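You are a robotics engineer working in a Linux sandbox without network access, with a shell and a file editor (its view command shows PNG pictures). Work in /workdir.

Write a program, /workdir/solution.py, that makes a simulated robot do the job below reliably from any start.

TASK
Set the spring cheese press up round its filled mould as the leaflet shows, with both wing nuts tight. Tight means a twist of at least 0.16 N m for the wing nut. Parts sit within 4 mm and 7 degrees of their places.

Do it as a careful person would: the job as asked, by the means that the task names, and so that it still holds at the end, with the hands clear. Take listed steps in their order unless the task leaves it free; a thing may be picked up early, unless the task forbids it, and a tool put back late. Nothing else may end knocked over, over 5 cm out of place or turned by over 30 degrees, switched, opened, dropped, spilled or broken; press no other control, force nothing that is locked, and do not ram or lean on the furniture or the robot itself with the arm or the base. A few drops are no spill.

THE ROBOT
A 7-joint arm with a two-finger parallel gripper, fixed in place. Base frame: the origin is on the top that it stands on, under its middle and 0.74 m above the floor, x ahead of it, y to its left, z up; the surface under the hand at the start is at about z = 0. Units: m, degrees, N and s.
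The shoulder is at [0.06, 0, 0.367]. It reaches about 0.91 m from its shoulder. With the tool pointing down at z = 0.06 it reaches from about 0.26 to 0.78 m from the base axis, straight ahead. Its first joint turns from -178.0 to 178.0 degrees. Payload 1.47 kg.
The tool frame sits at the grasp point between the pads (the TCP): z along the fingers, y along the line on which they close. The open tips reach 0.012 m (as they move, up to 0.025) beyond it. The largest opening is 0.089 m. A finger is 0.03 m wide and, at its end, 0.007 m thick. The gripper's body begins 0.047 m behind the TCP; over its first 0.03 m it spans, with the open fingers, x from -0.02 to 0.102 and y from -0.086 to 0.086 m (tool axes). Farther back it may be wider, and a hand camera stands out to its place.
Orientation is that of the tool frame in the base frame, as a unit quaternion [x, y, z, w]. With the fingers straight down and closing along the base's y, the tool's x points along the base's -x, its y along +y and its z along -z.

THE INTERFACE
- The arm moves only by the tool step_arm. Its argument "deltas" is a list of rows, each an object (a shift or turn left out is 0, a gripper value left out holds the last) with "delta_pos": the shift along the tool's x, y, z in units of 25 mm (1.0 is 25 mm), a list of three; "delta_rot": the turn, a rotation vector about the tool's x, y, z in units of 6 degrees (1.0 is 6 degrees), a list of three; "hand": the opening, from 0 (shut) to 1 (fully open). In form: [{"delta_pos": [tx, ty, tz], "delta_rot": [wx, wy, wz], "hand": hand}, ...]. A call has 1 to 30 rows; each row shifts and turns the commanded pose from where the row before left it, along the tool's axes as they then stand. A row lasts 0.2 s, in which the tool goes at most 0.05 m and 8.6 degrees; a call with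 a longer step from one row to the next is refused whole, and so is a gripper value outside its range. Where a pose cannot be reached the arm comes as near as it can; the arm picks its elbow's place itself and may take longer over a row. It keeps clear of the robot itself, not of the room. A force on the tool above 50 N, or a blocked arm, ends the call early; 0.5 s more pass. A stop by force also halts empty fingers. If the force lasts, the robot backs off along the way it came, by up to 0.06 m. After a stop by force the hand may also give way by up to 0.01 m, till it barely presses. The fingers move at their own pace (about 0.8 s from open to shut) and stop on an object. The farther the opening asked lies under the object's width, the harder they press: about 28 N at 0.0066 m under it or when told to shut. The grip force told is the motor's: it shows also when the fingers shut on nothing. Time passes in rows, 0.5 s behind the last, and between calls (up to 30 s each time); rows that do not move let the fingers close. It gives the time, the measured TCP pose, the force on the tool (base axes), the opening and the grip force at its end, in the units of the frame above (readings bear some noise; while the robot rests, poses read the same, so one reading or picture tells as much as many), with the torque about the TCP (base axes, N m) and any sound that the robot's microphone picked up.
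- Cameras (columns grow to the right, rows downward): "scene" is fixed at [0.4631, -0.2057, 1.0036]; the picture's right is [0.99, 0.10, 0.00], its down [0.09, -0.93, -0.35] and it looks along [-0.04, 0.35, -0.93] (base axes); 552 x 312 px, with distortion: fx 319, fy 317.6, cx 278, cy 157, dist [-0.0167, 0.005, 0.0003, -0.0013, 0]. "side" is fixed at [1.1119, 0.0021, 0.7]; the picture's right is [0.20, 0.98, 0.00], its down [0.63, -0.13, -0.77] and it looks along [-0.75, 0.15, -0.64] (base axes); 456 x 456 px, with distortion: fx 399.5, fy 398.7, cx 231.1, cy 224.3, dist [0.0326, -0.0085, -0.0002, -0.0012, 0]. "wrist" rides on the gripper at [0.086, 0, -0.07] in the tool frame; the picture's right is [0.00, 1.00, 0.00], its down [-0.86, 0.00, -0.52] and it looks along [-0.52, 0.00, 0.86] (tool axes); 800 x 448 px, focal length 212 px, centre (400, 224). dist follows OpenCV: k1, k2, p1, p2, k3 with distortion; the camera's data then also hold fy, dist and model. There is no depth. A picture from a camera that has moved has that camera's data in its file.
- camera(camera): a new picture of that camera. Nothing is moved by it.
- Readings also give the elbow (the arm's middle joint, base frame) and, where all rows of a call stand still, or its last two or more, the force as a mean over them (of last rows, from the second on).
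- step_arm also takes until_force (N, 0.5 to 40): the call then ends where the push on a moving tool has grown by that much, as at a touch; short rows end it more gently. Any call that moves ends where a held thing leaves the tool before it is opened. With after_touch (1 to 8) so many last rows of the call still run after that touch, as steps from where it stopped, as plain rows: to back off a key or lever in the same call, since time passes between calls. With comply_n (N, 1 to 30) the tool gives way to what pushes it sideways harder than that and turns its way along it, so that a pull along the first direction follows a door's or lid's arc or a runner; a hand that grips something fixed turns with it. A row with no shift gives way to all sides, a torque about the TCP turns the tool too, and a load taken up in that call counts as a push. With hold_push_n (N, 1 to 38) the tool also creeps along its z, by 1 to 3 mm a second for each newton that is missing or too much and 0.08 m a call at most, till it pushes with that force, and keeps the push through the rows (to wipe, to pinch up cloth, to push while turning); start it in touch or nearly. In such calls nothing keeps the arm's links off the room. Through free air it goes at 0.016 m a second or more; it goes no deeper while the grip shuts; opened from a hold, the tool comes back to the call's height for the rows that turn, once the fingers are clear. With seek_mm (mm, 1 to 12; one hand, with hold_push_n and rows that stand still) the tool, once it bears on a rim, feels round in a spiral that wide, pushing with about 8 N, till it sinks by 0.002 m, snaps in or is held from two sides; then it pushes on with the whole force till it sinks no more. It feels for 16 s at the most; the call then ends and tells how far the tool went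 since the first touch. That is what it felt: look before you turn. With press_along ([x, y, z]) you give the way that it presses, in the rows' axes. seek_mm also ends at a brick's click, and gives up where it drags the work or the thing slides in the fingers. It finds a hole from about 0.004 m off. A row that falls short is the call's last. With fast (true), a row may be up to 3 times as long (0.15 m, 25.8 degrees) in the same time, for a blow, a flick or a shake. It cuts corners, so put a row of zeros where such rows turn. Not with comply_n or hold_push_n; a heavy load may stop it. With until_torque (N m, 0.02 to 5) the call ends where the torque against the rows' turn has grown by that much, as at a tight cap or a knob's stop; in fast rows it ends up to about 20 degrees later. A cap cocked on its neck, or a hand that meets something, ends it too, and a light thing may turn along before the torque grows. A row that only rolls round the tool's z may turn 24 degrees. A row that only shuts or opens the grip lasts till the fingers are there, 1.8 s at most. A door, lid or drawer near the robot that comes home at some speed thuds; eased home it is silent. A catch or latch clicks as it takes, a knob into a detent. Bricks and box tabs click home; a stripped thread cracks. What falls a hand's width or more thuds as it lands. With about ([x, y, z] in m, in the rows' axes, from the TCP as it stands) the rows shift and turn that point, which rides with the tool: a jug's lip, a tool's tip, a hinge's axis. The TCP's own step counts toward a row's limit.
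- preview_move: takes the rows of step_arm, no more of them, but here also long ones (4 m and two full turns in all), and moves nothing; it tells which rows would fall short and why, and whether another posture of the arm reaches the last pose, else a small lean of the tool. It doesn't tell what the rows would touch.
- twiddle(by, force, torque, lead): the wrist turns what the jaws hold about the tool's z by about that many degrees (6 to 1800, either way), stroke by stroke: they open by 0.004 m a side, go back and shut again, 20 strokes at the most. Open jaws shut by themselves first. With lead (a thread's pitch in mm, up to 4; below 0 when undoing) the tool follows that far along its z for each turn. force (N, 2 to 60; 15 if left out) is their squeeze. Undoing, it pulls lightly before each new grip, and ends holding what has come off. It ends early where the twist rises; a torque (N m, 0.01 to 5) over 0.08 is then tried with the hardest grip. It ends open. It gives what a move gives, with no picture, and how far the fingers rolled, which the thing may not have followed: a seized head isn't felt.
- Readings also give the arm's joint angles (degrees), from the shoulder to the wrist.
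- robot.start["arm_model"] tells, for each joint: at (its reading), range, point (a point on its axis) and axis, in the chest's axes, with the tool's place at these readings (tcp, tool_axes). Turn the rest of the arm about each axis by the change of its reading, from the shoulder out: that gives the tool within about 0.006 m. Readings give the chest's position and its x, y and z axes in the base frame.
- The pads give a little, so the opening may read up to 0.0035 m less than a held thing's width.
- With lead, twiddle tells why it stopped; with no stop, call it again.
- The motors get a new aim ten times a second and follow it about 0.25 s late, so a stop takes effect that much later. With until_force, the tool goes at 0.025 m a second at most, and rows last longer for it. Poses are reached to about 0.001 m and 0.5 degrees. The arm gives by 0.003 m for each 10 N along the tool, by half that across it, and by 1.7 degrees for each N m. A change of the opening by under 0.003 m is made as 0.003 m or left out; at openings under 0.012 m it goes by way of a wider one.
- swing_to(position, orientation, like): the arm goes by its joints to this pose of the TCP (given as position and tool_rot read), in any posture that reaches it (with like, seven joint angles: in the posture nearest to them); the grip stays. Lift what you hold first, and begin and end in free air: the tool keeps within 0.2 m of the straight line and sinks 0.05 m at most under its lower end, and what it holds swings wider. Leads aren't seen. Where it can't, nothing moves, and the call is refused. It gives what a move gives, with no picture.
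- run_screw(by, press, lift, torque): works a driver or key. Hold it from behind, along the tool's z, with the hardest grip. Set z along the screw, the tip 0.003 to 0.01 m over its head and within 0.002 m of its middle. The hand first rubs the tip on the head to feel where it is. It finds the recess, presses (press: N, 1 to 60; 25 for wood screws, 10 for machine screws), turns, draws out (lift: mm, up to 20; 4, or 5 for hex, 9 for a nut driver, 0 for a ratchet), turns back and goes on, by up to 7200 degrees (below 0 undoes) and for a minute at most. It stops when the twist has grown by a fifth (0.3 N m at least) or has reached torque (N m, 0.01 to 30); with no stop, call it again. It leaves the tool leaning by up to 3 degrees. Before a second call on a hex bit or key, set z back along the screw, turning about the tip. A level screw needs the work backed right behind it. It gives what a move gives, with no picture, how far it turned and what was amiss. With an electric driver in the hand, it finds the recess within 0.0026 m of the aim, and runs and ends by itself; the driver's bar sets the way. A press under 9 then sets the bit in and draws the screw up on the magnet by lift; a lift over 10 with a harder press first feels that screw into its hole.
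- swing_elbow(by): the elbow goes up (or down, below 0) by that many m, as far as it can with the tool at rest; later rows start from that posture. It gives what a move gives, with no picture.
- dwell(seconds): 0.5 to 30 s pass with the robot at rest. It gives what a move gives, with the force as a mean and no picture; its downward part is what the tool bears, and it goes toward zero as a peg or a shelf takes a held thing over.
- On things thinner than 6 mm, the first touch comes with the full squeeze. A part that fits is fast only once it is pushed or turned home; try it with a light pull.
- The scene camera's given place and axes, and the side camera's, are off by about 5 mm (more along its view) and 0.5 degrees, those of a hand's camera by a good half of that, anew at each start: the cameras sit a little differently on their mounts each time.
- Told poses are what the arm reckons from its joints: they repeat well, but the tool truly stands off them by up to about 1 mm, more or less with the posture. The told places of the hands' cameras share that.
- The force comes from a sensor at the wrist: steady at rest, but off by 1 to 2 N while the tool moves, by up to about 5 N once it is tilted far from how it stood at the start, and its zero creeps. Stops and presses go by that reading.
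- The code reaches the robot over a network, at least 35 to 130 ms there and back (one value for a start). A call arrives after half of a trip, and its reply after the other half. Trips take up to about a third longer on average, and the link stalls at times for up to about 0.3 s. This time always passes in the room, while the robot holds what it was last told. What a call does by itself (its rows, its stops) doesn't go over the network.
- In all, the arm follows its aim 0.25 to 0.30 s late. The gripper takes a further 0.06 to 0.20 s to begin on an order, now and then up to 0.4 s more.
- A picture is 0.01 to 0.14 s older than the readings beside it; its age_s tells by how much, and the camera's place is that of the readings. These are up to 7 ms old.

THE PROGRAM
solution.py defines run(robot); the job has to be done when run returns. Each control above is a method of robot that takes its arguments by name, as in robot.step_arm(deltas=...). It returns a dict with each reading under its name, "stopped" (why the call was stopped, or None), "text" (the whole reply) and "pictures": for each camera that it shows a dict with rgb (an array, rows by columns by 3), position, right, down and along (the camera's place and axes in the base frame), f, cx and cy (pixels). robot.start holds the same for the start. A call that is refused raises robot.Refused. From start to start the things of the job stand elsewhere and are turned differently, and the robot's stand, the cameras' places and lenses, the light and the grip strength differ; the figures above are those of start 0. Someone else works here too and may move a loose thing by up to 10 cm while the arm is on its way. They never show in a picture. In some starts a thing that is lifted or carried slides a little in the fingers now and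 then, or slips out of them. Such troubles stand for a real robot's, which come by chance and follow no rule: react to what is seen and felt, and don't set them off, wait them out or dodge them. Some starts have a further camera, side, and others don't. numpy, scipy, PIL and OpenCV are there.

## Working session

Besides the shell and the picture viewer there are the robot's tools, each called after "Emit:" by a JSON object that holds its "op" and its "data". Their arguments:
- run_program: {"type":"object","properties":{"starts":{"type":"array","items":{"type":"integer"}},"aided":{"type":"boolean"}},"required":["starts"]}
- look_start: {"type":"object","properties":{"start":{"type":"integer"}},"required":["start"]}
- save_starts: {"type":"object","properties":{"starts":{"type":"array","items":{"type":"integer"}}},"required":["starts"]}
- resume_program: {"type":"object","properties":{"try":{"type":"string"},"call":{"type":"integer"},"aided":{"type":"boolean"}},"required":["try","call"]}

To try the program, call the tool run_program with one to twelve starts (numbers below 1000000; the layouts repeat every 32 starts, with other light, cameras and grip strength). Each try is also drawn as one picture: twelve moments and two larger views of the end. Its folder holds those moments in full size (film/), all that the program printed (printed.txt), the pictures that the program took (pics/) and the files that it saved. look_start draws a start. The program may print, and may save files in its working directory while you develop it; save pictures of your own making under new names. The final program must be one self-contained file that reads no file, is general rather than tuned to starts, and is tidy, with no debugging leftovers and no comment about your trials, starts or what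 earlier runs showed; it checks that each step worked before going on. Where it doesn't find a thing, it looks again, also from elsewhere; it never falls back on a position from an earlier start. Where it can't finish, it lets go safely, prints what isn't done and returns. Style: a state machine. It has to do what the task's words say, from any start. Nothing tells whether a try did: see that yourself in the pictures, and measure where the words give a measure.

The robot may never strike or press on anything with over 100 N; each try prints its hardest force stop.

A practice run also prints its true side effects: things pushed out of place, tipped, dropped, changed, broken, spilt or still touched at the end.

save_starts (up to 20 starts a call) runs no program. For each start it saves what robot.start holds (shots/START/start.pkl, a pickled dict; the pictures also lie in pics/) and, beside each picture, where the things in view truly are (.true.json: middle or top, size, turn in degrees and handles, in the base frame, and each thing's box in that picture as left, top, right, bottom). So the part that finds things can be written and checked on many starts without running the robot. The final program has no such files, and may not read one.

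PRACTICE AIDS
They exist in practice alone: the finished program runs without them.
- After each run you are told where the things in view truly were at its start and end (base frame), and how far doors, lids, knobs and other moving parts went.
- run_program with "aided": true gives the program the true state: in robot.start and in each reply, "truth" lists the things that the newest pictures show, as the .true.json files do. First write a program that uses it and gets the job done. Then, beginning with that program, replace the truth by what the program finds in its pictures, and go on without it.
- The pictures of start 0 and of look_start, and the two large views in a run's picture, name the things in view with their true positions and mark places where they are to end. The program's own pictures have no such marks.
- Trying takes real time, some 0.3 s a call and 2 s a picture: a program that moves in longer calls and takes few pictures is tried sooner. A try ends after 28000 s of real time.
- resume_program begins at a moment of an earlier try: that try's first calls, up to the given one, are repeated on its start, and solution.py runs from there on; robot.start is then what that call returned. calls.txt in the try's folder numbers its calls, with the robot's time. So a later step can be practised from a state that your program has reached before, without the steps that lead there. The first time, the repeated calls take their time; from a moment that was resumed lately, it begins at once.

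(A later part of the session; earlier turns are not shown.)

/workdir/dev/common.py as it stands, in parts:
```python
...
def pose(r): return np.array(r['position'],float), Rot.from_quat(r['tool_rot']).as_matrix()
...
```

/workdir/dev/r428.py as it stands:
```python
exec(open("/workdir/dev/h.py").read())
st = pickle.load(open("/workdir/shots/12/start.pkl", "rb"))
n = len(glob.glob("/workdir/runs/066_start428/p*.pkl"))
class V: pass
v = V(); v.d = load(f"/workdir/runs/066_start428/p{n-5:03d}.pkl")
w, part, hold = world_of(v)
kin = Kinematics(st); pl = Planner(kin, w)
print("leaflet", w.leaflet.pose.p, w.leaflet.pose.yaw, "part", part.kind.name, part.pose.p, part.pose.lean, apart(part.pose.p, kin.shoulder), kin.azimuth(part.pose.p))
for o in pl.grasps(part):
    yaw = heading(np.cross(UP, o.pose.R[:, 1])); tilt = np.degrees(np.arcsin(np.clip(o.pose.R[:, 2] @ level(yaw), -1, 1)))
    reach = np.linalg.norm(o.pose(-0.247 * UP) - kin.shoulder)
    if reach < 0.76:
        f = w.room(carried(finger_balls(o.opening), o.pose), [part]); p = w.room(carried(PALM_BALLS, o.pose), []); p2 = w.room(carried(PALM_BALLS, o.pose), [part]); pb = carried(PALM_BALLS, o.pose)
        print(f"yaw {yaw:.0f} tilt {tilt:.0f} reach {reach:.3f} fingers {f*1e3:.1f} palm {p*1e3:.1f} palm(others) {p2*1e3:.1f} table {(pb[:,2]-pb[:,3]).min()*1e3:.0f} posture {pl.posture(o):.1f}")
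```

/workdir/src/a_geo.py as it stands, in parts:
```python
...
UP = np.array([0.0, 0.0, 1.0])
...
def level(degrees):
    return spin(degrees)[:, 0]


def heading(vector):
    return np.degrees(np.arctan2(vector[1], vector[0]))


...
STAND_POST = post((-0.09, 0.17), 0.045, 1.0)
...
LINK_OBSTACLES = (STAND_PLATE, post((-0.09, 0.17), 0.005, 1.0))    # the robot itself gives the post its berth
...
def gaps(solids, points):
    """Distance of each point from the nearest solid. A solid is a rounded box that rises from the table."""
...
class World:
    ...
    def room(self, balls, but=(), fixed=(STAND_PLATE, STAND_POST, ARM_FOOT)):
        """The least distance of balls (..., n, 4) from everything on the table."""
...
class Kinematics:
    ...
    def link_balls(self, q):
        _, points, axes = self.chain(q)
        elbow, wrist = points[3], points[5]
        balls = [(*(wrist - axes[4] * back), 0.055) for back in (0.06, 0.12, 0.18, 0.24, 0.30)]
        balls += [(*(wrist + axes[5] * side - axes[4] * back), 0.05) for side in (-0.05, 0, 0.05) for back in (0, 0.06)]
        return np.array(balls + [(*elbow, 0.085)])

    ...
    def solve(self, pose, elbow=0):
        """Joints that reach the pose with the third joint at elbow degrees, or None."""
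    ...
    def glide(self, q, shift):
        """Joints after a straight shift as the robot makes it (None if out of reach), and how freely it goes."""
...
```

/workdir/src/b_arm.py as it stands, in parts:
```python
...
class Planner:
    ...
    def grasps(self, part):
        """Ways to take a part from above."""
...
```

```bash
cd /workdir && cat >> dev/r428.py <<'EOF'
print("----")
for o in pl.grasps(part):
    yaw = heading(np.cross(UP, o.pose.R[:, 1])); tilt = np.degrees(np.arcsin(np.clip(o.pose.R[:, 2] @ level(yaw), -1, 1)))
    reach = np.linalg.norm(o.pose(-0.247 * UP) - kin.shoulder)
    if reach < 0.725:
        for elbow in (0, 60, -60):
            q = kin.solve(o.pose, elbow)
            if q is None: print(f"yaw {yaw:.0f} tilt {tilt:.0f} elbow {elbow} no IK"); continue
            above, freedom = kin.glide(q, UP * o.rise)
            if above is None: print("no glide"); continue
            links = np.array([kin.link_balls(q), kin.link_balls(above)])
            print(f"yaw {yaw:.0f} tilt {tilt:.0f} elbow {elbow} q {np.degrees(q).round()} free {freedom:.3f} room {w.room(links, fixed=LINK_OBSTACLES).min()*1e3:.0f} table {(links[...,2]-links[...,3]).min()*1e3:.0f} berth {(gaps([STAND_POST], links[:, -1, :3]) - links[:, -1, 3]).min()*1e3:.0f}")
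EOF
python3 dev/r428.py | sed -n '/----/,$p'; ls runs/066_start428/ | head -20; ls runs/066_start428/film
```

```text
----
yaw 60 tilt 38 elbow 0 no IK
yaw 60 tilt 38 elbow 60 no IK
yaw 60 tilt 38 elbow -60 no IK
yaw 75 tilt 38 elbow 0 no IK
yaw 75 tilt 38 elbow 60 no IK
yaw 75 tilt 38 elbow -60 no IK
yaw 90 tilt 38 elbow 0 no IK
yaw 90 tilt 38 elbow 60 no IK
yaw 90 tilt 38 elbow -60 no IK
yaw -120 tilt -40 elbow 0 no IK
yaw -120 tilt -40 elbow 60 no IK
yaw -120 tilt -40 elbow -60 no IK
yaw -105 tilt -40 elbow 0 no IK
yaw -105 tilt -40 elbow 60 no IK
yaw -105 tilt -40 elbow -60 no IK
yaw -90 tilt -40 elbow 0 no IK
yaw -90 tilt -40 elbow 60 no IK
yaw -90 tilt -40 elbow -60 no IK
yaw 45 tilt 46 elbow 0 no IK
yaw 45 tilt 46 elbow 60 no IK
yaw 45 tilt 46 elbow -60 no IK
yaw 60 tilt 46 elbow 0 no IK
yaw 60 tilt 46 elbow 60 no IK
yaw 60 tilt 46 elbow -60 no IK
no glide
yaw 75 tilt 46 elbow 60 no IK
yaw 75 tilt 46 elbow -60 no IK
yaw 90 tilt 46 elbow 0 no IK
yaw 90 tilt 46 elbow 60 no IK
yaw 90 tilt 46 elbow -60 no IK
yaw 105 tilt 46 elbow 0 no IK
yaw 105 tilt 46 elbow 60 no IK
yaw 105 tilt 46 elbow -60 no IK
yaw -135 tilt -50 elbow 0 no IK
yaw -135 tilt -50 elbow 60 no IK
yaw -135 tilt -50 elbow -60 no IK
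no glide
yaw -120 tilt -50 elbow 60 no IK
yaw -120 tilt -50 elbow -60 no IK
yaw -105 tilt -50 elbow 0 no IK
yaw -105 tilt -50 elbow 60 no IK
no glide
yaw -90 tilt -50 elbow 0 no IK
yaw -90 tilt -50 elbow 60 no IK
yaw -90 tilt -50 elbow -60 no IK
yaw -75 tilt -50 elbow 0 no IK
yaw -75 tilt -50 elbow 60 no IK
yaw -75 tilt -50 elbow -60 no IK
yaw 45 tilt 55 elbow 0 no IK
yaw 45 tilt 55 elbow 60 no IK
yaw 45 tilt 55 elbow -60 no IK
yaw 60 tilt 55 elbow 0 q [ 73.  95.   0.  26. -64.  12.  71.] free 0.014 room -35 table 93 berth 127
yaw 60 tilt 55 elbow 60 q [  62.  101.   60.   27. -124.   26.   70.] free 0.016 room -34 table 92 berth 135
yaw 60 tilt 55 elbow -60 q [ 90. 104. -60.  28.  54.   9.  17.] free 0.016 room -47 table 80 berth 58
yaw 75 tilt 55 elbow 0 q [ 77.  94.   0.  34.  23.  -3. -22.] free 0.024 room -43 table 79 berth 114
no glide
no glide
no glide
yaw 90 tilt 55 elbow 60 q [ 58. 104.  60.  29. -48.  10. -23.] free 0.017 room -32 table 79 berth 143
yaw 90 tilt 55 elbow -60 q [ 86. 101. -60.  27. 125.  28. -72.] free 0.015 room -51 table 94 berth 74
yaw 105 tilt 55 elbow 0 no IK
yaw 105 tilt 55 elbow 60 no IK
yaw 105 tilt 55 elbow -60 no IK
calls.txt
film
film.png
log.txt
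p001.pkl
p002.pkl
p003.pkl
p004.pkl
p005.pkl
p006.pkl
p007.pkl
p008.pkl
p009.pkl
p010.pkl
p011.pkl
p012.pkl
p013.pkl
p014.pkl
p015.pkl
p016.pkl
00_0s.png
01_22s.png
02_66s.png
03_82s.png
04_107s.png
05_120s.png
06_172s.png
07_221s.png
08_338s.png
09_423s.png
10_556s.png
11_601s.png
```

```bash
cd /workdir && ls -d runs/*start3014* && cat runs/*start3014*/printed.txt | head -30 && wc -l runs/*start3014*/calls.txt && ls runs/*start3014*/film && cat src/c3_eyes.py
```

```text
runs/064_start3014
carry: the held thing left the tool; the commanded pose is now the measured one
plan: there is no room to take the mould
choose: the mould is not in sight
plan: there is no room to take the mould
plan: there is no room to take the mould
choose: the mould is not in sight
plan: there is no room to take the mould
plan: there is no room to take the mould
approach: the mould is not where it was
plan: there is no room to take the mould
plan: the mould cannot be taken the right way
choose: the mould is not in sight
Not done: mould not fitted, follower not fitted, cross bar not fitted, spring not fitted, spring not fitted, collar not fitted, collar not fitted, wing nut not fitted, wing nut not fitted, wing nut not tight, wing nut not tight
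231 runs/064_start3014/calls.txt
00_0s.png
01_27s.png
02_68s.png
03_86s.png
04_106s.png
05_127s.png
06_141s.png
07_217s.png
08_305s.png
09_439s.png
10_531s.png
11_621s.png


# ---------------------------------------------------------------- finding things

def table_grid(views, reach, cell):
    """Points of the table, up to a reach beyond the places of the views."""
    places = np.array([view.camera.p[:2] for view in views])
    x, y = np.meshgrid(*(np.arange(low - reach, high + reach, cell) for low, high in zip(places.min(0), places.max(0))))
    return np.dstack([x, y, 0 * x])


def learn_table_colour(views, calibration):
    """The table is the large thing in view with the coolest colour."""
    warmth, light = np.array([view.warmth for view in views]), np.array([view.light for view in views])
    counts, levels = np.histogram(warmth[light > 3.7], np.arange(-0.5, 0.3, 0.01))
    counts = ndimage.gaussian_filter1d(counts.astype(float), 1.5)
    peaks = (counts == ndimage.maximum_filter1d(counts, 5)) & (counts > 0.15 * counts.max())
    calibration.warmth = levels[np.argmax(peaks)] + 0.005
    calibration.light = np.median(light[np.abs(warmth - calibration.warmth) < 0.05])


def learn_mount(views, calibration):
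    """Finds how the camera sits on its mount.

    The open fingers give its shift. Its turn is that by which the table's grain lies alike in all views."""
    rows = np.vstack([np.c_[view.told.R, np.eye(3)] for view in views] + [0.2 * np.eye(6)[3:]])
    to_tool = np.concatenate([view.tool.p - view.told.p for view in views] + [np.zeros(3)])
    told, calibration.offset = np.linalg.lstsq(rows, to_tool, rcond=None)[0].reshape(2, 3)
    seen = np.median([view.camera.inverse()(FingerFit(view).solve(12000).pose.p) for view in views], axis=0)

    def mount(turn):
        return Pose(told - rot(turn) @ seen, rot(turn))

    cell, turn = 1.5 * MM, np.zeros(3)
    calibration.mount = mount(turn)
    grid = table_grid(views, 0.35, cell)
    for pyramid in (1, 0):
        tops = []
        for view in views:
            pixels, eye = view.project(grid), view.camera.p
            table = cv2.erode((blur(view.warmth, 1.3) < calibration.warmth + 0.1).astype(np.float32), np.ones((5, 5)))
            near = np.linalg.norm(grid - eye, axis=2) < 1.7 * eye[2]
            good = ((sample(table, pixels) > 0.99) & near).astype(np.float32)
            light = sample(view.light, pixels) * good
            fine, coarse = (blur(light, sigma) / (blur(good, sigma) + 1e-4) for sigma in (1, 4))
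            tops.append(((128 + 127 * np.tanh(15 * (fine - coarse) * good)).astype(np.uint8),
                         cv2.erode(good.astype(np.uint8), np.ones((25, 25)))))
        matches = []
        for i, j in zip(*np.tril_indices(len(views), -1)):
            spots = cv2.goodFeaturesToTrack(tops[i][0], 60, 0.02, 15, mask=tops[i][1] & tops[j][1], blockSize=15)
            if spots is not None:
                others, found, _ = cv2.calcOpticalFlowPyrLK(tops[i][0], tops[j][0], spots, None,
                                                            winSize=(31, 31), maxLevel=pyramid)
                matches.append([(view, view.project(grid[0, 0] + np.insert(cells[found > 0], 2, 0, axis=1) * cell))
                                for view, cells in ((views[i], spots), (views[j], others))])

        def misses(turn):
            calibration.mount = mount(turn)
            offsets = [(a.on_table(in_a) - b.on_table(in_b))[:, :2].ravel() for (a, in_a), (b, in_b) in matches]
            return np.concatenate(offsets + [turn * 0.1]) / MM

        turn = optimize.least_squares(misses, turn, loss="cauchy", f_scale=0.7, x_scale=MM).x
        calibration.mount = mount(turn)


class Chart:
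    """The table from above, put together from several views."""
    CELL = 3 * MM

    def __init__(self, views):
        self.views, self.grid = views, table_grid(views, 0.65, self.CELL)
        self.shown, self.bare = self.through(0)

    def through(self, height):
        """The cells that are in view at a height, and those through which the bare table is seen."""
        shown = self.weights(height, []) > 0
        return shown.any(0).astype(np.float32), (self.layers(height, View.bare) * shown).max(0)

    def layers(self, height, image_of):
        return np.array([sample(image_of(view), view.project(self.grid + UP * height)) for view in self.views])

    def weights(self, height, things):
        """How well each view shows each cell."""
        slants = np.array([np.linalg.norm(self.grid - view.camera.p, axis=2) / view.camera.p[2] for view in self.views])
        return (self.layers(height, lambda view: view.open_table(things)) > 0.9) * ramp(slants, 2.6, 1.3)

    def gaps(self, solids):
        return np.array([gaps(solids, row) for row in self.grid])

    def peaks(self, scores, count, span):
        rows, columns = np.nonzero((scores == ndimage.maximum_filter(scores, span)) & (scores > 0))
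        order = np.argsort(-scores[rows, columns])[:count]
        return list(zip(rows[order], columns[order]))

    def footprints(self, kind, solids):
        """Likely poses of a large part, with their scores: the table is covered under it and bare round it."""
        size = np.arange(-90, 91) * self.CELL
        cells = np.dstack([*np.meshgrid(size, size), np.zeros((len(size), len(size)))])
        bare = np.maximum(self.bare, self.through({LEAFLET: 0, FOLLOWER: SHOULDER}.get(kind, kind.height - 2 * MM))[1])
        covered = self.shown * (1 - bare)

        def share(image, zone):
            return cv2.filter2D(image, -1, zone / zone.sum(), borderType=cv2.BORDER_CONSTANT)

        best, yaws = np.zeros((2, *bare.shape))
        for yaw in [0] if kind.is_round else range(0, 360 if kind is LEAFLET else 180, 4):
            gap = gaps(Part(kind, Pose(np.zeros(3), spin(yaw))).solids()[:1], cells - UP)
            inside, band = (gap < -2 * MM) & (gap > -0.04), (gap > 4 * MM) & (gap < 0.016)
            if kind is LEAFLET:    # only its front and one of its corners need show
                depth, along = cells @ level(yaw + 90) + kind.width / 2, cells @ level(yaw)
                corners = [share(bare, band & (depth > 0) & (depth < 0.04) & (side * along > 0)) *
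                           share(covered, inside & (depth < 0.04) & (side * along > kind.length / 2 - 0.03))
                           for side in (-1, 1)]
                front = share(covered, inside & (depth < 0.04)) * share(bare, band & (depth < 0))
                scores = (front * np.maximum(*corners)) ** 2
            else:
                scores = share(covered, inside) * share(bare, band)
            best, yaws = np.maximum(best, scores), np.where(scores > best, yaw, yaws)
        best *= self.gaps(solids) > 0.01
        return [(best[cell], [resting(kind, self.grid[cell], tipped(yaws[cell], lean)) for lean in kind.leans])
                for cell in self.peaks(best, 6, 21)]

    def cue(self, kind, view):
        """Where a view shows a spot like a small part: brass for a nut, dark for a collar, sparkling for a spring."""
        dark = ramp(surroundings(view.light) - view.light, 0.15, 0.5)
        grey = ramp(view.warmth - surroundings(view.warmth), 0.03, 0.14)
        return blur(view.likeness(kind) * {NUT: 1, COLLAR: dark, SPRING: grey * (1 - dark)}[kind], 1)

    def spots(self, kind, solids, things):
        """Likely places of a small part, with their scores and the poses that it may have there."""
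        height = min(kind.height, kind.width) / 2
        weights = self.weights(height, things)
        cue = (self.layers(height, lambda view: self.cue(kind, view)) * weights).sum(0) / (weights.sum(0) + 0.5)
        scores = 1.7 * (blur(cue, 1.5) - blur(cue, 6)) * (blur(self.bare, 10) > 0.5) * (self.gaps(solids) > 4 * MM)
        return [(scores[cell], ways_to_rest(kind, self.grid[cell])) for cell in self.peaks(scores, 6, 9)]


class Eyes:
    """Finds the parts in pictures and notes their poses in the world."""
    LEAST_MERIT = {BASE: 0.3, LEAFLET: 0.14, DISH: 0.18, MOULD: 0.28, FOLLOWER: 0.28, BAR: 0.35,
                   SPRING: 0.12, COLLAR: 0.25, NUT: 0.25}
    LEAST_QUALITY = {BASE: 0.17, DISH: 0.27, MOULD: 0.27, FOLLOWER: 0.25, BAR: 0.5,
                     SPRING: 0.17, COLLAR: 0.2, NUT: 0.17}
    LEAST_ON_PRESS = (0.4, 0.27)    # for the large parts, and for those on a rod

    def __init__(self, arm, world):
        self.arm, self.world, self.calibration = arm, world, Calibration()
        self.strictness = 1.0    # is lowered while the search goes badly

    def look(self):
        return View(self.arm.picture(), self.arm.pose, self.arm.width, self.calibration)

    def placed(self, but=()):
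        return [part for part in self.world.known() + [self.world.leaflet] if part.pose is not None and part not in but]

    def things(self, but=()):
        return [(part.pose, SHAPES[part.kind]) for part in self.placed(but)]

    def fit(self, part, prior, views, shift, turn, lift=0.3 * MM, tries=600):
        """Fits a resting part that may be off its prior pose by a shift, a turn round the upright, and a lift."""
        turn = 0 if part.kind.is_round and prior.lean < 20 else turn
        leans = np.degrees(lift / np.maximum([part.kind.width, part.kind.length], 0.06))
        frame, spread = Pose(prior(UP * part.kind.height / 2), spin(prior.yaw)), (shift, shift, lift, *leans, turn)
        return best_fit(part.kind, prior, frame, spread, views, self.things([part]), tries)

    def or_leaning(self, part, fit, near, views):
        """A fit, or, if it is a poor one of a large loose part, a better one in which that leans on something."""
        if part.kind not in (DISH, MOULD, FOLLOWER, BAR) or fit.quality > 0.55:
            return fit
        priors = ways_to_lean(part.kind, near(UP * part.kind.height / 2), near.yaw)
        fits = [self.fit(part, prior, views, 5 * MM, 4, 8 * MM) for prior in priors]
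        return likeliest([fit] + [other for other in fits if other.quality > 0.38])

    def candidates(self, part, chart):
        """Poses that a part may have on the table, the likeliest first."""
        others = self.placed([part] + self.world.steps * (part is self.world.base))
        solids = [STAND_FOOT] + self.world.backdrop() + [solid for other in others for solid in other.solids()]
        large = part.kind.width > 0.025
        places = chart.footprints(part.kind, solids) if large else chart.spots(part.kind, solids, self.things())
        found = []
        for score, priors in places:
            fits = [self.fit(part, prior, chart.views, *((8 * MM, 3) if large else (4 * MM, 15))) for prior in priors]
            fit = max(fits, key=lambda fit: fit.quality)
            if score > 0.4:
                fit = self.or_leaning(part, fit, fit.pose, chart.views)
            if gaps(solids, Part(part.kind, fit.pose).middle) > 5 * MM:
                found.append((score * fit.quality, fit.pose))
        trace("  CANDIDATES", part.kind.name, [round(float(merit), 2) for merit, _ in found])
        least = self.LEAST_MERIT[part.kind] * self.strictness
        return [pose for merit, pose in sorted(found, key=lambda entry: -entry[0]) if merit > least]

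    def get_bearings(self, views):
        """Learns the camera and finds the base and the leaflet. Returns the chart of the views."""
        learn_table_colour(views, self.calibration)
        learn_mount(views, self.calibration)
        trace("  MOUNT", self.calibration.mount.p * 1e3, np.degrees(rotvec(self.calibration.mount.R)), self.calibration.warmth, self.calibration.light)
        world, chart = self.world, Chart(views)
        for part in (world.base, world.leaflet):
            for pose in self.candidates(part, chart)[:1]:
                turned = part.kind is BASE and part.pose is not None and abs(wrap(pose.yaw - part.pose.yaw)) > 90
                world.place(part, pose @ Pose(np.zeros(3), spin(180 * turned)))
        return chart

    def search(self, views):
        """Finds the loose parts, the large ones first, and the bare spots between them."""
        world = self.world
        loose = [part for part in world.steps if not part.fitted]
        for part in loose:
            part.pose = None
        chart = self.get_bearings(views)
        for kind in (BAR, FOLLOWER, MOULD, DISH, NUT, COLLAR, SPRING):
            parts = [part for part in loose if part.kind is kind]
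            poses = self.candidates(parts[0], chart) if parts else []
            for part in reversed(parts):    # if one of a pair is missing, it is the one that was last in the hand
                part.pose = poses[0] if poses else None
                poses = [pose for pose in poses if apart(Part(kind, pose).middle, part.middle) > 0.014]
        known = chart.gaps([STAND_PLATE] + [solid for part in self.placed() for solid in part.solids()]) < 0.03
        margin = ndimage.distance_transform_edt((blur(chart.bare, 2) > 0.5) | known) * chart.CELL
        spots = np.dstack([chart.grid, margin])[::10, ::10].reshape(-1, 4)
        world.bare_spots = spots[spots[:, 3] > 0.05]
        trace("  FOUND", world)

    def accept(self, part, fit, least=None):
        """Notes a fit's pose if the fit is good, and says whether it is."""
        trace("  FIT", part.kind.name, fit)
        good = fit.quality > (least or self.LEAST_QUALITY[part.kind])
        if good:
            self.world.place(part, fit.pose)
        return good

    def find_on_press(self, part, priors, views):
        """Whether a part is seen near one of the given poses."""
        fits = [self.fit(part, prior, views, 4 * MM, 15, 3 * MM) for prior in priors]
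        return self.accept(part, max(fits, key=lambda fit: fit.quality), self.LEAST_ON_PRESS[bool(part.rod)])

    def find(self, part, view):
        """Fits a part close to where it is believed to be; it may have tipped over, or lean on something."""
        kind = part.kind
        shift, turn = {BASE: (2 * MM, 1), BAR: (5 * MM, 4)}.get(kind, (5 * MM, 10))
        if part.on_table:
            fit = self.fit(part, part.at_rest(), [view], shift, turn, tries=2000)
            if part.rod and fit.quality < 0.45:
                fit = likeliest([fit] + [self.fit(part, prior, [view], shift, 15)
                                         for prior in ways_to_rest(kind, part.middle)])
            fit = self.or_leaning(part, fit, part.pose, [view])
        else:
            fit = self.fit(part, part.pose, [view], shift, turn, 2 * MM, 2000)
        if not self.accept(part, fit):
            raise Setback(f"the {kind.name} is not where it was")

    def in_hand(self, part, hold, view):
        """The held part's pose in the tool frame; it may have slid down or turned a little between the pads."""
        frame = Pose(view.tool(UP * 0.015), spin(heading(np.cross(UP, view.tool.R[:, 1]))))
        spread = (1.5 * MM, 0.7 * MM, 3 * MM, 1.5, 2, 1)
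        if part.kind is DISH:
            spread = (2.5 * MM, 2.5 * MM, 3 * MM, 2, 2, 3)
        if part.rod:
            spread = (0.4 * MM, 0.5 * MM, 2 * MM, 0.5, 1, 8 if part.kind is NUT else 0)
        priors = [(view.tool @ hold).shifted(-UP * slid)
                  for slid in np.arange(0, part.kind.height - part.kind.tips_at, 7 * MM)]
        fit = likeliest([best_fit(part.kind, prior, frame, spread, [view], self.things([part]), 2000)
                         for prior in priors])
        trace("  HAND", part.kind.name, fit)
        if fit.quality > self.LEAST_QUALITY[part.kind]:
            hold = view.tool.inverse() @ fit.pose
        view.in_the_way.append((view.tool @ hold, SHAPES[part.kind]))
        return hold

    def on_seat(self, part, view):
        """Whether a part is seen in its place in the press."""
        height = part.pose.p[2] if part.kind is NUT else part.kind.seat
        part.pose = Pose(self.world.seat(part).p * FLAT + UP * height, spin(part.pose.yaw))
        self.find(self.world.base, view)
        prior = Pose(self.world.seat(part).p * FLAT + UP * height, part.pose.R)
        shift, turn = 0.6 * MM if part.rod else 2.5 * MM, 20 if part.kind is NUT else 1
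        fit = self.fit(part, prior, [view], shift, turn, 2 * MM, 2000)
        return self.accept(part, fit, self.LEAST_ON_PRESS[bool(part.rod)]) and self.world.seated(part)
```

```bash
cd /workdir && cat src/c1_shapes.py
```

```text
# ---------------------------------------------------------------- shapes, as the camera sees them

ROUNDING = 0.2 * MM       # what a rounded corner takes off an outline


def line(a, b):
    """Points of an edge, each with the edge's direction: (n, 2, 3)."""
    a, b = np.array(a, float), np.array(b, float)
    length = np.linalg.norm(b - a)
    count = int(np.clip(length / (2.5 * MM), 2, 40))
    points = a + (b - a) * ((np.arange(count) + 0.5) / count)[:, None]
    return np.stack([points, np.tile((b - a) / length, (count, 1))], 1)


def ring(radius, middle):
    angles = np.linspace(0, 2 * np.pi, int(np.clip(radius / (0.35 * MM), 14, 64)), endpoint=False)
    out = np.c_[np.cos(angles), np.sin(angles), 0 * angles]
    return np.stack([middle + radius * out, np.cross(UP, out)], 1)


class Body:
    """A convex piece of something; it hides what lies behind it."""

    def __init__(self, corners, edges=()):
        self.faces = np.unique(spatial.ConvexHull(corners).equations.round(6), axis=0)
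        self.fixed_edges = list(edges)
        self.core = np.vstack([share * corners + (1 - share) * corners.mean(0) for share in (0.4, 0.7)])

    def edges(self, eye):
        return self.fixed_edges

    def hides(self, points, eye):
        height = points @ self.faces[:, :3].T + self.faces[:, 3] + 0.15 * MM
        climb = (eye - points) @ self.faces[:, :3].T
        crossing = -height / np.where(climb == 0, 1e-12, climb)
        return np.where(climb < 0, crossing, 0).max(1, initial=0) < np.where(climb >= 0, crossing, 1).min(1, initial=1)


class Drum(Body):
    """An upright cylinder with slightly rounded rims; marks are the radii of further circles on its top."""

    def __init__(self, radius, bottom, top, at=(0, 0), marks=()):
        self.radius, self.ends = radius, np.array([(*at, bottom + ROUNDING), (*at, top - ROUNDING)], float)
        rings = [ring(radius - ROUNDING, end) for end in self.ends]
        super().__init__(np.vstack(rings)[::2, 0], rings + [ring(mark, self.ends[1]) for mark in marks])

    def edges(self, eye):
        toward = (eye - self.ends[0]) * FLAT
        turn = np.degrees(np.arccos(min(1, self.radius / np.linalg.norm(toward))))
        return self.fixed_edges + [line(*(self.ends + self.radius * level(heading(toward) + side * turn)))
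                                   for side in (-1, 1)]


class Cup(Drum):
    """A drum with a wall 3 mm thick and an open top."""

    def __init__(self, kind):
        self.inner = kind.width / 2 - 3 * MM
        super().__init__(kind.width / 2, 0, kind.height, marks=[self.inner])

    def hides(self, points, eye):
        at_rim = points + (eye - points) * (self.ends[1, 2] - points[:, 2:]) / (eye[2] - points[:, 2:])
        in_sight = np.maximum(np.hypot(*points.T[:2]), np.hypot(*at_rim.T[:2])) < self.inner
        return super().hides(points, eye) & ~in_sight


class Coil(Drum):
    """The spring: a drum from afar; from near by, the sides of that drum and the wire of its two end turns."""
    WIRE = 0.8 * MM

    def __init__(self):
        super().__init__(SPRING.width / 2 - 0.3 * MM, 0.3 * MM, SPRING.height - 0.3 * MM)
        turns = np.linspace(0, 7, 141)
        heights = np.interp(turns, [0, 1, 6, 7], [self.WIRE, 3 * MM, SPRING.height - 3 * MM, SPRING.height - self.WIRE])
        wire = np.array([(SPRING.width / 2 - self.WIRE) * level(360 * turn) + UP * z
                         for turn, z in zip(turns, heights)])
        along = np.gradient(wire, axis=0)
        self.wire = np.stack([wire, along / np.linalg.norm(along, axis=1, keepdims=True)], 1)[np.abs(turns - 3.5) > 2.5]
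        self.faces[:, 3] += 2 * MM    # one sees into the coil

    def edges(self, eye):
        if np.linalg.norm(eye) > 0.22:
            return super().edges(eye)
        points, along = self.wire.transpose(1, 0, 2)
        across = np.cross(along, eye - points)
        across *= self.WIRE / np.linalg.norm(across, axis=1, keepdims=True)
        return super().edges(eye)[-2:] + [np.stack([points + side * across, along], 1) for side in (-1, 1)]


def prism(outline, thickness, marks=()):
    """An outline in x and z, drawn out along y."""
    sides = [np.insert(np.array(outline, float), 1, side * thickness / 2, axis=1) for side in (-1, 1)]
    edges = [line(a, b) for side in sides for a, b in zip(side, np.roll(side, 1, 0))]
    return Body(np.vstack(sides), edges + [line(a, b) for a, b in zip(*sides)] + list(marks))


def block(kind, rounding, marks=()):
    corners = [(x * (kind.length / 2 - rounding), z * (kind.height - rounding))
               for x, z in ((-1, 0), (1, 0), (1, 1), (-1, 1))]
    return prism(corners, kind.width - 2 * rounding, marks)


def leaflet_face():
    corners = np.array([(x * LEAFLET.length / 2, up * LEAFLET_RUN - LEAFLET.width / 2, up * LEAFLET.height)
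                        for x, up in ((-1, 0), (1, 0), (1, 1), (-1, 1))])
    face = Body(np.vstack([corners, corners + [0, 2 * MM, 0]]),
                [line(a, b) for a, b in zip(corners, np.roll(corners, 1, 0))])
    face.core = np.vstack([line(*(corners[:2] + (corners[3] - corners[0]) * up))[2:-2:4, 0]
                           for up in np.arange(0.1, 1, 0.2)])
    return face


WING = np.array([(8, 2), (14, 4.5), (21, 16), (19, 21), (12, 20), (7, 12)]) * MM
RODS = [Drum(ROD_RADIUS, 0.042, ROD_TOP - 0.5 * MM, (side * ROD_AT, 0)) for side in (-1, 1)]
SHAPES = {
    BASE: [block(BASE, 2 * ROUNDING)] + RODS,
    LEAFLET: [leaflet_face()],
    DISH: [Cup(DISH)],
    MOULD: [Cup(MOULD)],
    FOLLOWER: [Drum(FOLLOWER.width / 2, 0, SHOULDER), Drum(KNOB_RADIUS, SHOULDER, FOLLOWER.height)],
    BAR: [block(BAR, ROUNDING / 2, [ring(4.6 * MM, [side * ROD_AT, 0, BAR.height]) for side in (-1, 1)])],
    SPRING: [Coil()],
    COLLAR: [Drum(COLLAR.width / 2, 0, COLLAR.height, marks=[4.6 * MM])],
    NUT: [Drum(NUT.width / 2, 0, SHOULDER, marks=[4.3 * MM])] + [prism(WING * [side, 1], 4 * MM) for side in (-1, 1)],
}


def box(x, y, z):
    return Body(np.array([(a, b, c) for a in x for b in y for c in z]))


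STAND_BODIES = [box((-0.135, 0.140), (-0.130, 0.220), (0.065, 0.105)), Drum(0.11, 0, 0.07),
                Drum(0.07, 0.1, 0.4, (0.06, 0)), Drum(0.035, 0.1, 1, (-0.09, 0.17))]


def finger_outline():
    """The outline of the fully open fingers, in the tool frame."""
    edges = (((15, 48, 11.2), (15, 51, 11.2)), ((15, 52.15, 10), (15, 52.15, -4)),
             ((11, 45.26, 12.5), (-11, 45.26, 12.5)), ((-16, 45.26, 10), (-16, 45.26, -16)))
    return np.vstack([line(*(np.array(edge) * [MM, side * MM, MM])) for edge in edges for side in (-1, 1)])


def hand_bodies(opening):
    """The gripper, in the tool frame."""
    tip, pad, bodies = tip_reach(opening), opening / 2, [box((-0.025, 0.022), (-0.05, 0.05), (-0.13, -0.044))]
    for side in (-1, 1):
        bodies.append(box((-0.0155, 0.0155), (side * pad, side * (pad + 0.008)), (tip - 0.06, tip + 0.5 * MM)))
        linkage = ((pad, tip - 0.016), (pad + 0.012, tip - 0.016), (pad + 0.024, tip - 0.044), (pad, tip - 0.06))
        knuckle = ((pad, tip - 0.042), (pad + 0.024, tip - 0.040), (0.063 + 0.31 * opening, -0.064), (0.02, -0.064))
        bodies += [Body(np.array([(x, side * y, z) for x in (-0.016, 0.016) for y, z in part]))
                   for part in (linkage, knuckle)]
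    return bodies


def hidden(points, eye, things):
    """Which points lie behind one of the things, given as (pose, bodies)."""
    behind = np.zeros(len(points), bool)
    for pose, bodies in things:
        inward = pose.inverse()
        for body in bodies:
            behind |= body.hides(inward(points), inward(eye))
    return behind
```

View /workdir/runs/064_start3014/film/11_621s.png

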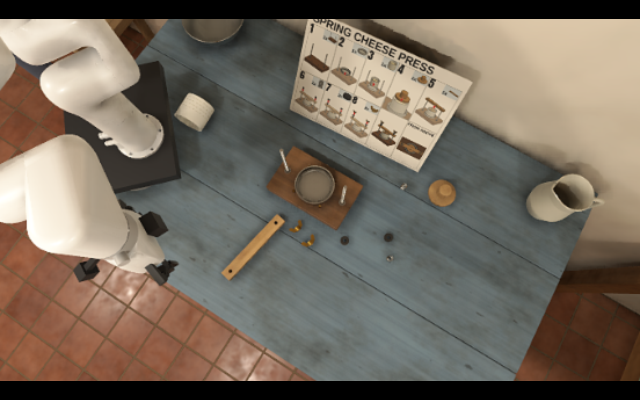

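```bash
cd /workdir && cut -c1-170 runs/064_start3014/calls.txt | sed -n '55,100p'; ls runs/064_start3014
```

```text
55 119.7 s step_arm
56 120.9 s step_arm
57 122.1 s step_arm
58 124.2 s step_arm
59 125.5 s swing_to
60 126.6 s dwell
61 127.4 s step_arm
62 128.2 s step_arm
63 129.4 s step_arm
64 129.5 s camera
65 132.4 s swing_to
66 132.5 s camera
67 134.0 s swing_to
68 134.1 s camera
69 136.3 s swing_to
70 136.4 s camera
71 137.9 s swing_to
72 137.9 s camera
73 141.3 s swing_to
74 141.4 s camera
75 172.5 s dwell
76 173.3 s step_arm
77 174.2 s step_arm
78 175.0 s step_arm
79 175.1 s camera
80 176.9 s swing_to
81 177.0 s camera
82 178.5 s swing_to
83 178.6 s camera
84 180.8 s swing_to
85 180.9 s camera
86 183.1 s swing_to
87 183.2 s camera
88 185.8 s swing_to
89 185.9 s camera
90 217.0 s dwell
91 217.8 s step_arm
92 218.7 s step_arm
93 219.5 s step_arm
94 219.6 s camera
95 220.9 s swing_to
96 221.0 s camera
97 223.8 s swing_to
98 223.9 s camera
99 225.5 s swing_to
100 225.6 s camera
calls.txt
film
film.png
pics
printed.txt
solution.py
```

```bash
cd /workdir && cat dev/slips.py; cat dev/summ.py; cat src/x_debug.py; ls runs | wc -l; df -h /workdir | tail -1
```

```text
import sys, glob, re, pickle, numpy as np
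N = {"drip dish": "drip dish", "mould": "filled cheese mould", "follower": "cheese follower", "cross bar": "cross bar", "spring": "press spring", "collar": "thrust collar", "wing nut": "wing nut"}
for f in sorted(glob.glob(f"/workdir/runs/{sys.argv[1]}*/log.txt")):
    L = open(f).read().split("\n"); run = f.split("/")[-2]; pic = 0; tag = ""
    for i, l in enumerate(L):
        if l.startswith("STATE"): tag = l[6:]
        if l.startswith("  PIC"): pic = int(l.split()[1])
        if l.startswith("SETBACK") and ("slipped" in l or "left the tool" in L[i - 1]):
            name = N[tag.split(" ", 1)[1]]; p = re.search(r"p \[([^\]]*)\]", L[i - 1])
            T = lambda n: [t for t in pickle.load(open(f"/workdir/runs/{run}/p{n:03d}.pkl", "rb"))["truth"] if t["name"] == name]
            before = T(pic); after = []
            for n in range(pic + 1, pic + 7):
                try: after += [t for t in T(n) if not any(np.linalg.norm(np.subtract(t["centre"], o["centre"])) < 0.002 for o in before + after)]
                except FileNotFoundError: pass
            print(run, tag, "hand", p and np.array(p[1].split(), float).round(3), "->", [(t["centre"], t["tilt"]) for t in after[:2]])
import sys, re, glob, numpy as np
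for run in sorted(glob.glob(f"/workdir/runs/{sys.argv[1]}*")):
    try: L = open(run + "/log.txt").read().split("\n")
    except FileNotFoundError: continue
    tag, probes, out, t = "", [], [], 0; fmax = (0, ""); tq = []
    for i, l in enumerate(L):
        if l.startswith("STATE"):
            tag = l[6:]
            if tag.startswith("enter"): probes.append([tag[6:9], 0])
            if tag.startswith(("inspect", "relocate")): out.append(f"{t} {tag}")
        m = re.match(r"  ([\d.]+) (follow|swing|set_jaws|rest) .* F \[([^\]]*)\] T \[([^\]]*)\]", l)
        if m:
            t = m[1]; f = np.linalg.norm(np.array(m[3].split(), float))
            if f > fmax[0]: fmax = (round(f, 1), f"{t} {tag}")
            if "thud" in l or "crack" in l: out.append(f"{t} {tag} SOUND " + l[-90:])
        if l.startswith("LOWER"): probes[-1][1] += 1
        if l.startswith("SETBACK"): out.append(f"{t} {tag}: {l}")
        if l.startswith("STROKE") and "True" in l: tq.append(re.search(r"\[([^\]]*)\]", l)[1].split()[2])
        m = re.match(r"  (FIT|HAND) (.*) q ([\d.]+) (err \[([^\]]*)\] yaw (\S+) lean (\d+)/(\d+))?", l)
        if m:
            bad = m[4] and (np.linalg.norm(np.array(m[5].split(), float)[:2]) > 3 or abs(float(m[5].split()[2])) > 4 or abs(float(m[6])) > 8 or abs(int(m[7]) - int(m[8])) > 5)
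            if bad or float(m[3]) < 0.28: out.append(f"{t} {tag}: {l.strip()}")
        m = re.match(r"    (.*?) (NONE|err \[([^\]]*)\] yaw (\S+) lean (\d+)/(\d+))", l)
        if m and (tag.startswith("survey") or m[1] in ("base", "leaflet")) and (m[2] == "NONE" or np.linalg.norm(np.array(m[3].split(), float)) > 6 or abs(int(m[5]) - int(m[6])) > 5 or abs(float(m[4])) > 15): out.append(f"{t} {tag}: {l.strip()}")
    print(run.split("/")[-1], "probes", " ".join(f"{a}{b}" for a, b in probes if b > 1) or "-", "| maxF", fmax, "| torques", tq)
    for o in out[:int(sys.argv[2]) if len(sys.argv) > 2 else 12]: print("    ", o[:170])


import pickle as _pickle
np.set_printoptions(precision=4, suppress=True, linewidth=250)
_state = {"n": 0, "truth": [], "old": []}
def _err(kind, pose):
    t = true_near(kind, pose(UP * kind.height / 2), _state["truth"] + _state["old"] * (not any(t["name"] == _NAMES[kind.name] for t in _state["truth"]))) if _state["truth"] else None
    if not t: return f"at {np.round(pose(UP * kind.height / 2), 4)} yaw {pose.yaw:.0f} lean {pose.lean:.0f}"
    b = true_pose(kind, t); mid = UP * kind.height / 2
    return f"err {np.round((pose(mid) - b(mid)) * 1e3, 1)} yaw {0 if kind.is_round and pose.lean < 45 else wrap(pose.yaw - b.yaw, 180):.1f} lean {pose.lean:.0f}/{t['tilt']}"
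def _text(x):
    if isinstance(x, Fit): return f"q {x.quality:.2f} " + _err(x.kind, x.pose)
    if isinstance(x, World):
        keep = _state["truth"]; _state["truth"] = _state["old"]
        out = "".join(f"\n    {p.kind.name} " + (_err(p.kind, p.pose) if p.pose else "NONE") for p in [x.base, x.leaflet] + x.steps if not p.fitted)
        _state["truth"] = keep; return out
    return str(x)
def trace(*a):
    if a[0] == "STATE": _state["tag"] = f"{a[1]} {a[2]}"
    with open("log.txt", "a") as f: f.write(" ".join(map(_text, a)) + "\n")
def _logged(name):
    inner = getattr(Arm, name)
    def outer(self, *a, **k):
        try: return inner(self, *a, **k)
        finally:
            r = self.reply
            trace(f"  {r['time_s']:.1f} {name} p", self.pose.p, "e", np.round((self.pose.p - self.aim.p) * 1e3, 1), np.round(np.degrees(rotvec(self.pose.R @ self.aim.R.T)), 1), "F", self.force, "T", self.torque, "w", self.width, np.round(np.degrees(self.q)).astype(int), (self.stopped or "")[:70], r.get("sound", ""), list(k.items()) or "")
    setattr(Arm, name, outer)
_read = Arm.read
def _read2(self, reply): self.reply = reply; _read(self, reply)
Arm.read = _read2
for _n in ("follow", "swing", "set_jaws", "rest"): _logged(_n)
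def _picture(self, tag=""):
    r = self.robot.camera(camera="wrist"); _state["n"] += 1; _state["truth"] = r.get("truth", [])
    if _state["n"] == 1: trace("KEYS", list(r), list(r["pictures"]["wrist"]))
    if _state.get("tag", "").split()[0] not in ("survey", "look_round") or _state.get("prev", "") != _state.get("tag"): _state["old"] = []
    _state["prev"] = _state.get("tag")
    for t in _state["truth"]: _state["old"] = [o for o in _state["old"] if not (o["name"] == t["name"] and apart(o["centre"], t["centre"]) < 0.01)] + [t]
    pic = dict(r["pictures"]["wrist"]); pic["png"] = cv2.imencode(".png", pic.pop("rgb")[:, :, ::-1])[1]
    _pickle.dump(dict(pic=pic, truth=_state["truth"], width=self.width, tag=tag or _state.get("tag", ""), q=self.q, belief=_belief()), open(f"p{_state['n']:03d}.pkl", "wb"))
    trace("  PIC", _state["n"], tag)
    return r["pictures"]["wrist"]
Arm.picture = _picture
_NAMES = {"base": "press base", "drip dish": "drip dish", "mould": "filled cheese mould", "follower": "cheese follower", "cross bar": "cross bar", "spring": "press spring", "collar": "thrust collar", "wing nut": "wing nut", "leaflet": "cheese press leaflet"}
def true_pose(kind, t):
    c = np.array(t["centre"])
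    if kind is BASE or kind is LEAFLET: return Pose(c * FLAT, spin(t["yaw"]))
    R = spin(t["yaw"]) @ rot([np.radians(t["tilt"] if t["tilt"] > 45 else 0), 0, 0])
    return Pose(c - R[:, 2] * kind.height / 2, R)
def true_near(kind, p, truth=None):
    T = [t for t in (truth or _state["truth"]) if t["name"] == _NAMES[kind.name]]
    return min(T, key=lambda t: np.linalg.norm(np.array(t["centre"]) - p)) if T else None
_job_init = Job.__init__
def _job_init2(self, robot): _job_init(self, robot); _state["job"] = self
Job.__init__ = _job_init2
def _belief():
    j = _state["job"]; w = j.world; P = [w.base, w.leaflet] + w.steps
    return dict(parts=[(p.pose and (p.pose.p, p.pose.R), p.fitted) for p in P], part=P.index(j.part) if j.part else None, hold=j.hold and (j.hold.p, j.hold.R), tool=(j.arm.pose.p, j.arm.pose.R))
368
/dev/vda        252G   26G   56G  32% /
```

```bash
cd /workdir && cat src/c2_view.py
```

```text
# ---------------------------------------------------------------- pictures

def sample(image, pixels):
    pixels = np.asarray(pixels, np.float32)
    values = cv2.remap(image, pixels.reshape(len(pixels), -1, 2), None, cv2.INTER_LINEAR)
    return values.reshape(pixels.shape[:-1] + image.shape[2:])


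def blur(image, sigma):
    return cv2.GaussianBlur(image, (0, 0), sigma)


def ramp(values, zero, one):
    return np.clip((values - zero) / (one - zero), 0, 1).astype(np.float32)


def surroundings(image):
    """The image without its small things."""
    coarse = ndimage.median_filter(cv2.resize(image, None, fx=0.25, fy=0.25, interpolation=cv2.INTER_AREA), 11)
    return cv2.resize(coarse, image.shape[::-1])


@dataclass
class Calibration:
    mount: Pose = field(default_factory=lambda: Pose(np.zeros(3)))    # the camera's true pose in its told frame
    warmth: float = 0.0      # of the table's colour
    light: float = 0.0
    offset: np.ndarray = field(default_factory=lambda: np.zeros(3))    # of the tool's told places from the camera's


class View:
    """A picture of the hand's camera."""

    def __init__(self, picture, tool, opening, calibration):
        axes = Rotation.from_matrix(np.transpose([picture["right"], picture["down"], picture["along"]])).as_matrix()
        self.told, self.calibration = Pose(np.array(picture["position"], float), axes), calibration
        self.focal, self.centre = picture["f"], np.array([picture["cx"], picture["cy"]]) - 0.5
        self.tool, self.in_the_way = tool, [(tool, hand_bodies(opening)), (Pose(np.zeros(3)), STAND_BODIES)]
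        rgb = blur(picture["rgb"].astype(np.float32), 0.6)
        self.size = np.array(rgb.shape[1::-1])
        red, green, blue = np.log(rgb + 4).transpose(2, 0, 1)
        self.light, self.warmth = (red + green + blue) / 3, blur(red - (green + blue) / 2, 0.7)
        scale = 8 * (blur(rgb.mean(2), 6)[..., None] + 25)
        self.slopes = [cv2.Sobel(rgb, cv2.CV_32F, dx, 1 - dx) / scale for dx in (1, 0)]
        self.likenesses = {}

    @property
    def camera(self):
        return (self.told @ self.calibration.mount).shifted(self.calibration.offset)

    def project(self, points):
        local = self.camera.inverse()(points)
        return local[..., :2] / np.maximum(local[..., 2:], MM) * self.focal + self.centre

    def on_table(self, pixels):
        camera = self.camera
        rays = np.c_[(pixels - self.centre) / self.focal, np.ones(len(pixels))] @ camera.R.T
        return camera.p - rays * camera.p[2] / np.minimum(rays[:, 2:], -1e-3)

    def shows(self, points, things):
        framed = (np.abs(self.project(points) - self.size / 2) < self.size / 2 - 4).all(1)
        return framed & ~hidden(points, self.camera.p, self.in_the_way + things)

    def open_table(self, things):
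        """An image that is 1 where nothing stands between the camera and the table."""
        pixels = np.dstack(np.meshgrid(*(np.arange(1.5, size, 4) for size in self.size)))
        covered = hidden(self.on_table(pixels.reshape(-1, 2)), self.camera.p, self.in_the_way + things)
        clear = cv2.erode(1 - covered.reshape(pixels.shape[:2]).astype(np.float32), np.ones((2, 2)))
        return cv2.resize(clear, self.light.shape[::-1])

    def bare(self):
        """An image that is 1 where the colour is the table's, in light or shade."""
        too_light = min(self.calibration.light + 0.7, np.log(240))
        glare = ramp(cv2.dilate(self.light, np.ones((5, 5))), too_light - 0.15, too_light)
        return ramp(self.warmth - self.calibration.warmth, 0.19, 0.11) * (1 - glare)

    def colour_match(self, kind):
        """An image that is 1 where the colour suits a kind of part."""
        warmer = self.warmth - self.calibration.warmth
        if kind in (BASE, FOLLOWER, BAR, NUT):
            glint = ramp(self.light, np.log(215), np.log(235)) if kind is NUT else 0
            return np.maximum(ramp(warmer, 0.25, 0.42), glint)
        neutral = ramp(warmer, 0.52, 0.36)
        if kind is COLLAR:
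            return neutral * ramp(warmer, 0.04, 0.12) * ramp(self.light - self.calibration.light, 0, -0.4)
        if kind is SPRING:
            sparkle = np.sqrt(blur((self.light - blur(self.light, 2)) ** 2, 2))
            return neutral * ramp(warmer, 0.04, 0.14) * ramp(sparkle, 0.03, 0.08)
        if kind is LEAFLET:
            printed = np.sqrt(blur((self.light - blur(self.light, 3)) ** 2, 8))
            return ramp(printed, 0.04, 0.12) * (1 - self.bare())
        return neutral * (1 - self.bare())

    def likeness(self, kind):
        if kind not in self.likenesses:
            self.likenesses[kind] = self.colour_match(kind)
        return self.likenesses[kind]

    def edges(self, kind, pose, things):
        """The edge points of a part that show in this picture, in the part's frame."""
        edges = np.vstack([edge for body in SHAPES[kind] for edge in body.edges(pose.inverse()(self.camera.p))])
        return edges[self.shows(pose(edges[:, 0]), [(pose, SHAPES[kind]), *things])]

    def normals(self, points, directions):
        """Where edge points lie in the picture, and the way across the edge there."""
        pixels = self.project(points)
        along = self.project(points + directions * 0.1 * MM) - pixels
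        return pixels, along[..., ::-1] * [1, -1] / (np.linalg.norm(along, axis=-1, keepdims=True) + 1e-9)

    def contrast(self, pixels, normals):
        """How sharply the colour changes across an edge, and not along it."""
        dx, dy = (sample(slope, pixels) for slope in self.slopes)
        nx, ny = normals[..., :1].astype(np.float32), normals[..., 1:].astype(np.float32)
        across, along = np.linalg.norm(dx * nx + dy * ny, axis=-1), np.linalg.norm(dx * ny - dy * nx, axis=-1)
        return np.maximum(across - 0.5 * along, 0)


def belief(contrast):
    return contrast ** 2 / (contrast ** 2 + 0.04 ** 2)


class Fit:
    """Fits a part's edges to pictures.

    The part may shift along and turn about the axes of a frame, by about spread (three lengths, three angles)."""
    STEPS = np.arange(-4, 4.1, 0.5)

    def __init__(self, kind, prior, frame, spread, views, things):
        self.kind, self.prior, self.frame, self.views, self.things = kind, prior, frame, views, things
        self.spread = np.r_[spread[:3], np.radians(spread[3:])]
        self.pose, self.quality = prior, 0.0

    def moved(self, changes):
        """Places and axes of the part after changes (m, 6), which are in units of the spread."""
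        changes = changes * self.spread
        turns = Rotation.from_rotvec(changes[:, 3:] @ self.frame.R.T).as_matrix()
        return self.frame(changes[:, :3]) + turns @ (self.prior.p - self.frame.p), turns @ self.prior.R

    def posed(self, change):
        places, axes = self.moved(change[None])
        return Pose(places[0], axes[0])

    def seen(self, change):
        sights = [(view, view.edges(self.kind, self.posed(change), self.things)) for view in self.views]
        return [(view, edges) for view, edges in sights if len(edges) > 8]

    def drawn(self, view, edges, changes):
        places, axes = self.moved(changes)
        turns = axes.transpose(0, 2, 1)
        return view.normals(edges[:, 0] @ turns + places[:, None], edges[:, 1] @ turns)

    def refine(self, change, sights):
        """Pulls the edge points to the nearest edges in the pictures. Returns the change and the share that met one."""
        for reach in (2.5, 2, 1.5, 1.2, 1, 1):
            rows, misses, weights = [], [], []
            for view, edges in sights:
                pixels, normals = self.drawn(view, edges, change + np.vstack([np.zeros(6), 1e-3 * np.eye(6)]))
                rows.append(((pixels[1:] - pixels[0]) * normals[0]).sum(-1).T / 1e-3)
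                across = normals[0][:, None]
                profile = view.contrast(pixels[0][:, None] + across * self.STEPS[:, None], across)
                left, here, right = profile[:, :-2], profile[:, 1:-1], profile[:, 2:]
                peaks = self.STEPS[1:-1] + 0.25 * (right - left) / np.maximum(2 * here - left - right, 1e-6)
                worth = ((here >= left) & (here > right)) * belief(here) / (1 + (peaks / reach) ** 2) ** 2
                best = np.arange(len(edges)), worth.argmax(1)
                misses.append(peaks[best] * (worth[best] > 0))
                weights.append(worth[best])
            J, miss, weight = np.vstack(rows), np.concatenate(misses), np.concatenate(weights)
            trust = weight * 150 / len(weight)
            change = change + np.linalg.solve(J.T * trust @ J + np.eye(6), J.T * trust @ miss - change)
        return change, weight.sum() / (len(weight) + 10)

    def filled(self):
        """The share of the part's outline that is filled with its colour."""
        points = self.pose(np.vstack([body.core for body in SHAPES[self.kind][:1 if self.kind is BASE else None]]))
        shares = [sample(view.likeness(self.kind), view.project(points))[view.shows(points, self.things)]
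                  for view in self.views]
        return np.concatenate(shares + [[1]]).mean()

    def solve(self, tries):
        """Tries poses at random within the spread, and refines the best of them."""
        sights = self.seen(np.zeros(6))
        if not sights:
            return self
        changes = np.random.default_rng(0).normal(size=(tries, 6)) * np.linspace(0, 1.3, tries)[:, None] ** 0.5
        stride = 1 + sum(len(edges) for _, edges in sights) // 150
        scores = np.hstack([belief(view.contrast(*self.drawn(view, edges[::stride], changes)))
                            for view, edges in sights]).mean(1)
        found = [self.refine(change, sights) for change in changes[[0, *np.argsort(-scores)[:1 + tries // 400]]]]
        change = max(found, key=lambda result: result[1] - 0.004 * result[0] @ result[0])[0]
        sights = self.seen(change)
        if sights:
            change, met = self.refine(change, sights)
            self.pose = self.posed(change)
            self.quality = met * self.filled()
        return self


def best_fit(kind, prior, frame, spread, views, things, tries):
    """A fit that, in a single view, also tries where a spring's wire ends, and on which wing a lying nut rests."""
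    phases, fits = (0,), []
    if len(views) == 1 and kind is SPRING:
        phases = range(0, 360, 45)
    if len(views) == 1 and kind is NUT and abs(prior.lean - 90) < 10:
        phases = (0, -WING_ROLL, WING_ROLL)
    for phase in phases:
        turn = Pose(np.zeros(3), spin(phase))
        fits.append(Fit(kind, prior @ turn, frame, spread, views, things).solve(tries))
        fits[-1].pose = fits[-1].pose @ turn.inverse()
    return max(fits, key=lambda fit: fit.quality)


def likeliest(fits):
    """The first of the fits, unless another is clearly better."""
    return max(fits, key=lambda fit: fit.quality * (1.25 if fit is fits[0] else 1))


class FingerFit(Fit):
    """Fits the open fingers, which tells how the camera is shifted on its mount."""

    def __init__(self, view):
        spread = (3 * MM, 3 * MM, 6 * MM, 0.3, 0.3, 0.3)
        super().__init__(None, view.tool, Pose(view.tool.p, view.camera.R), spread, [view], [])

    def seen(self, change):
        return [(self.views[0], finger_outline())]

    def filled(self):
        return 1
```

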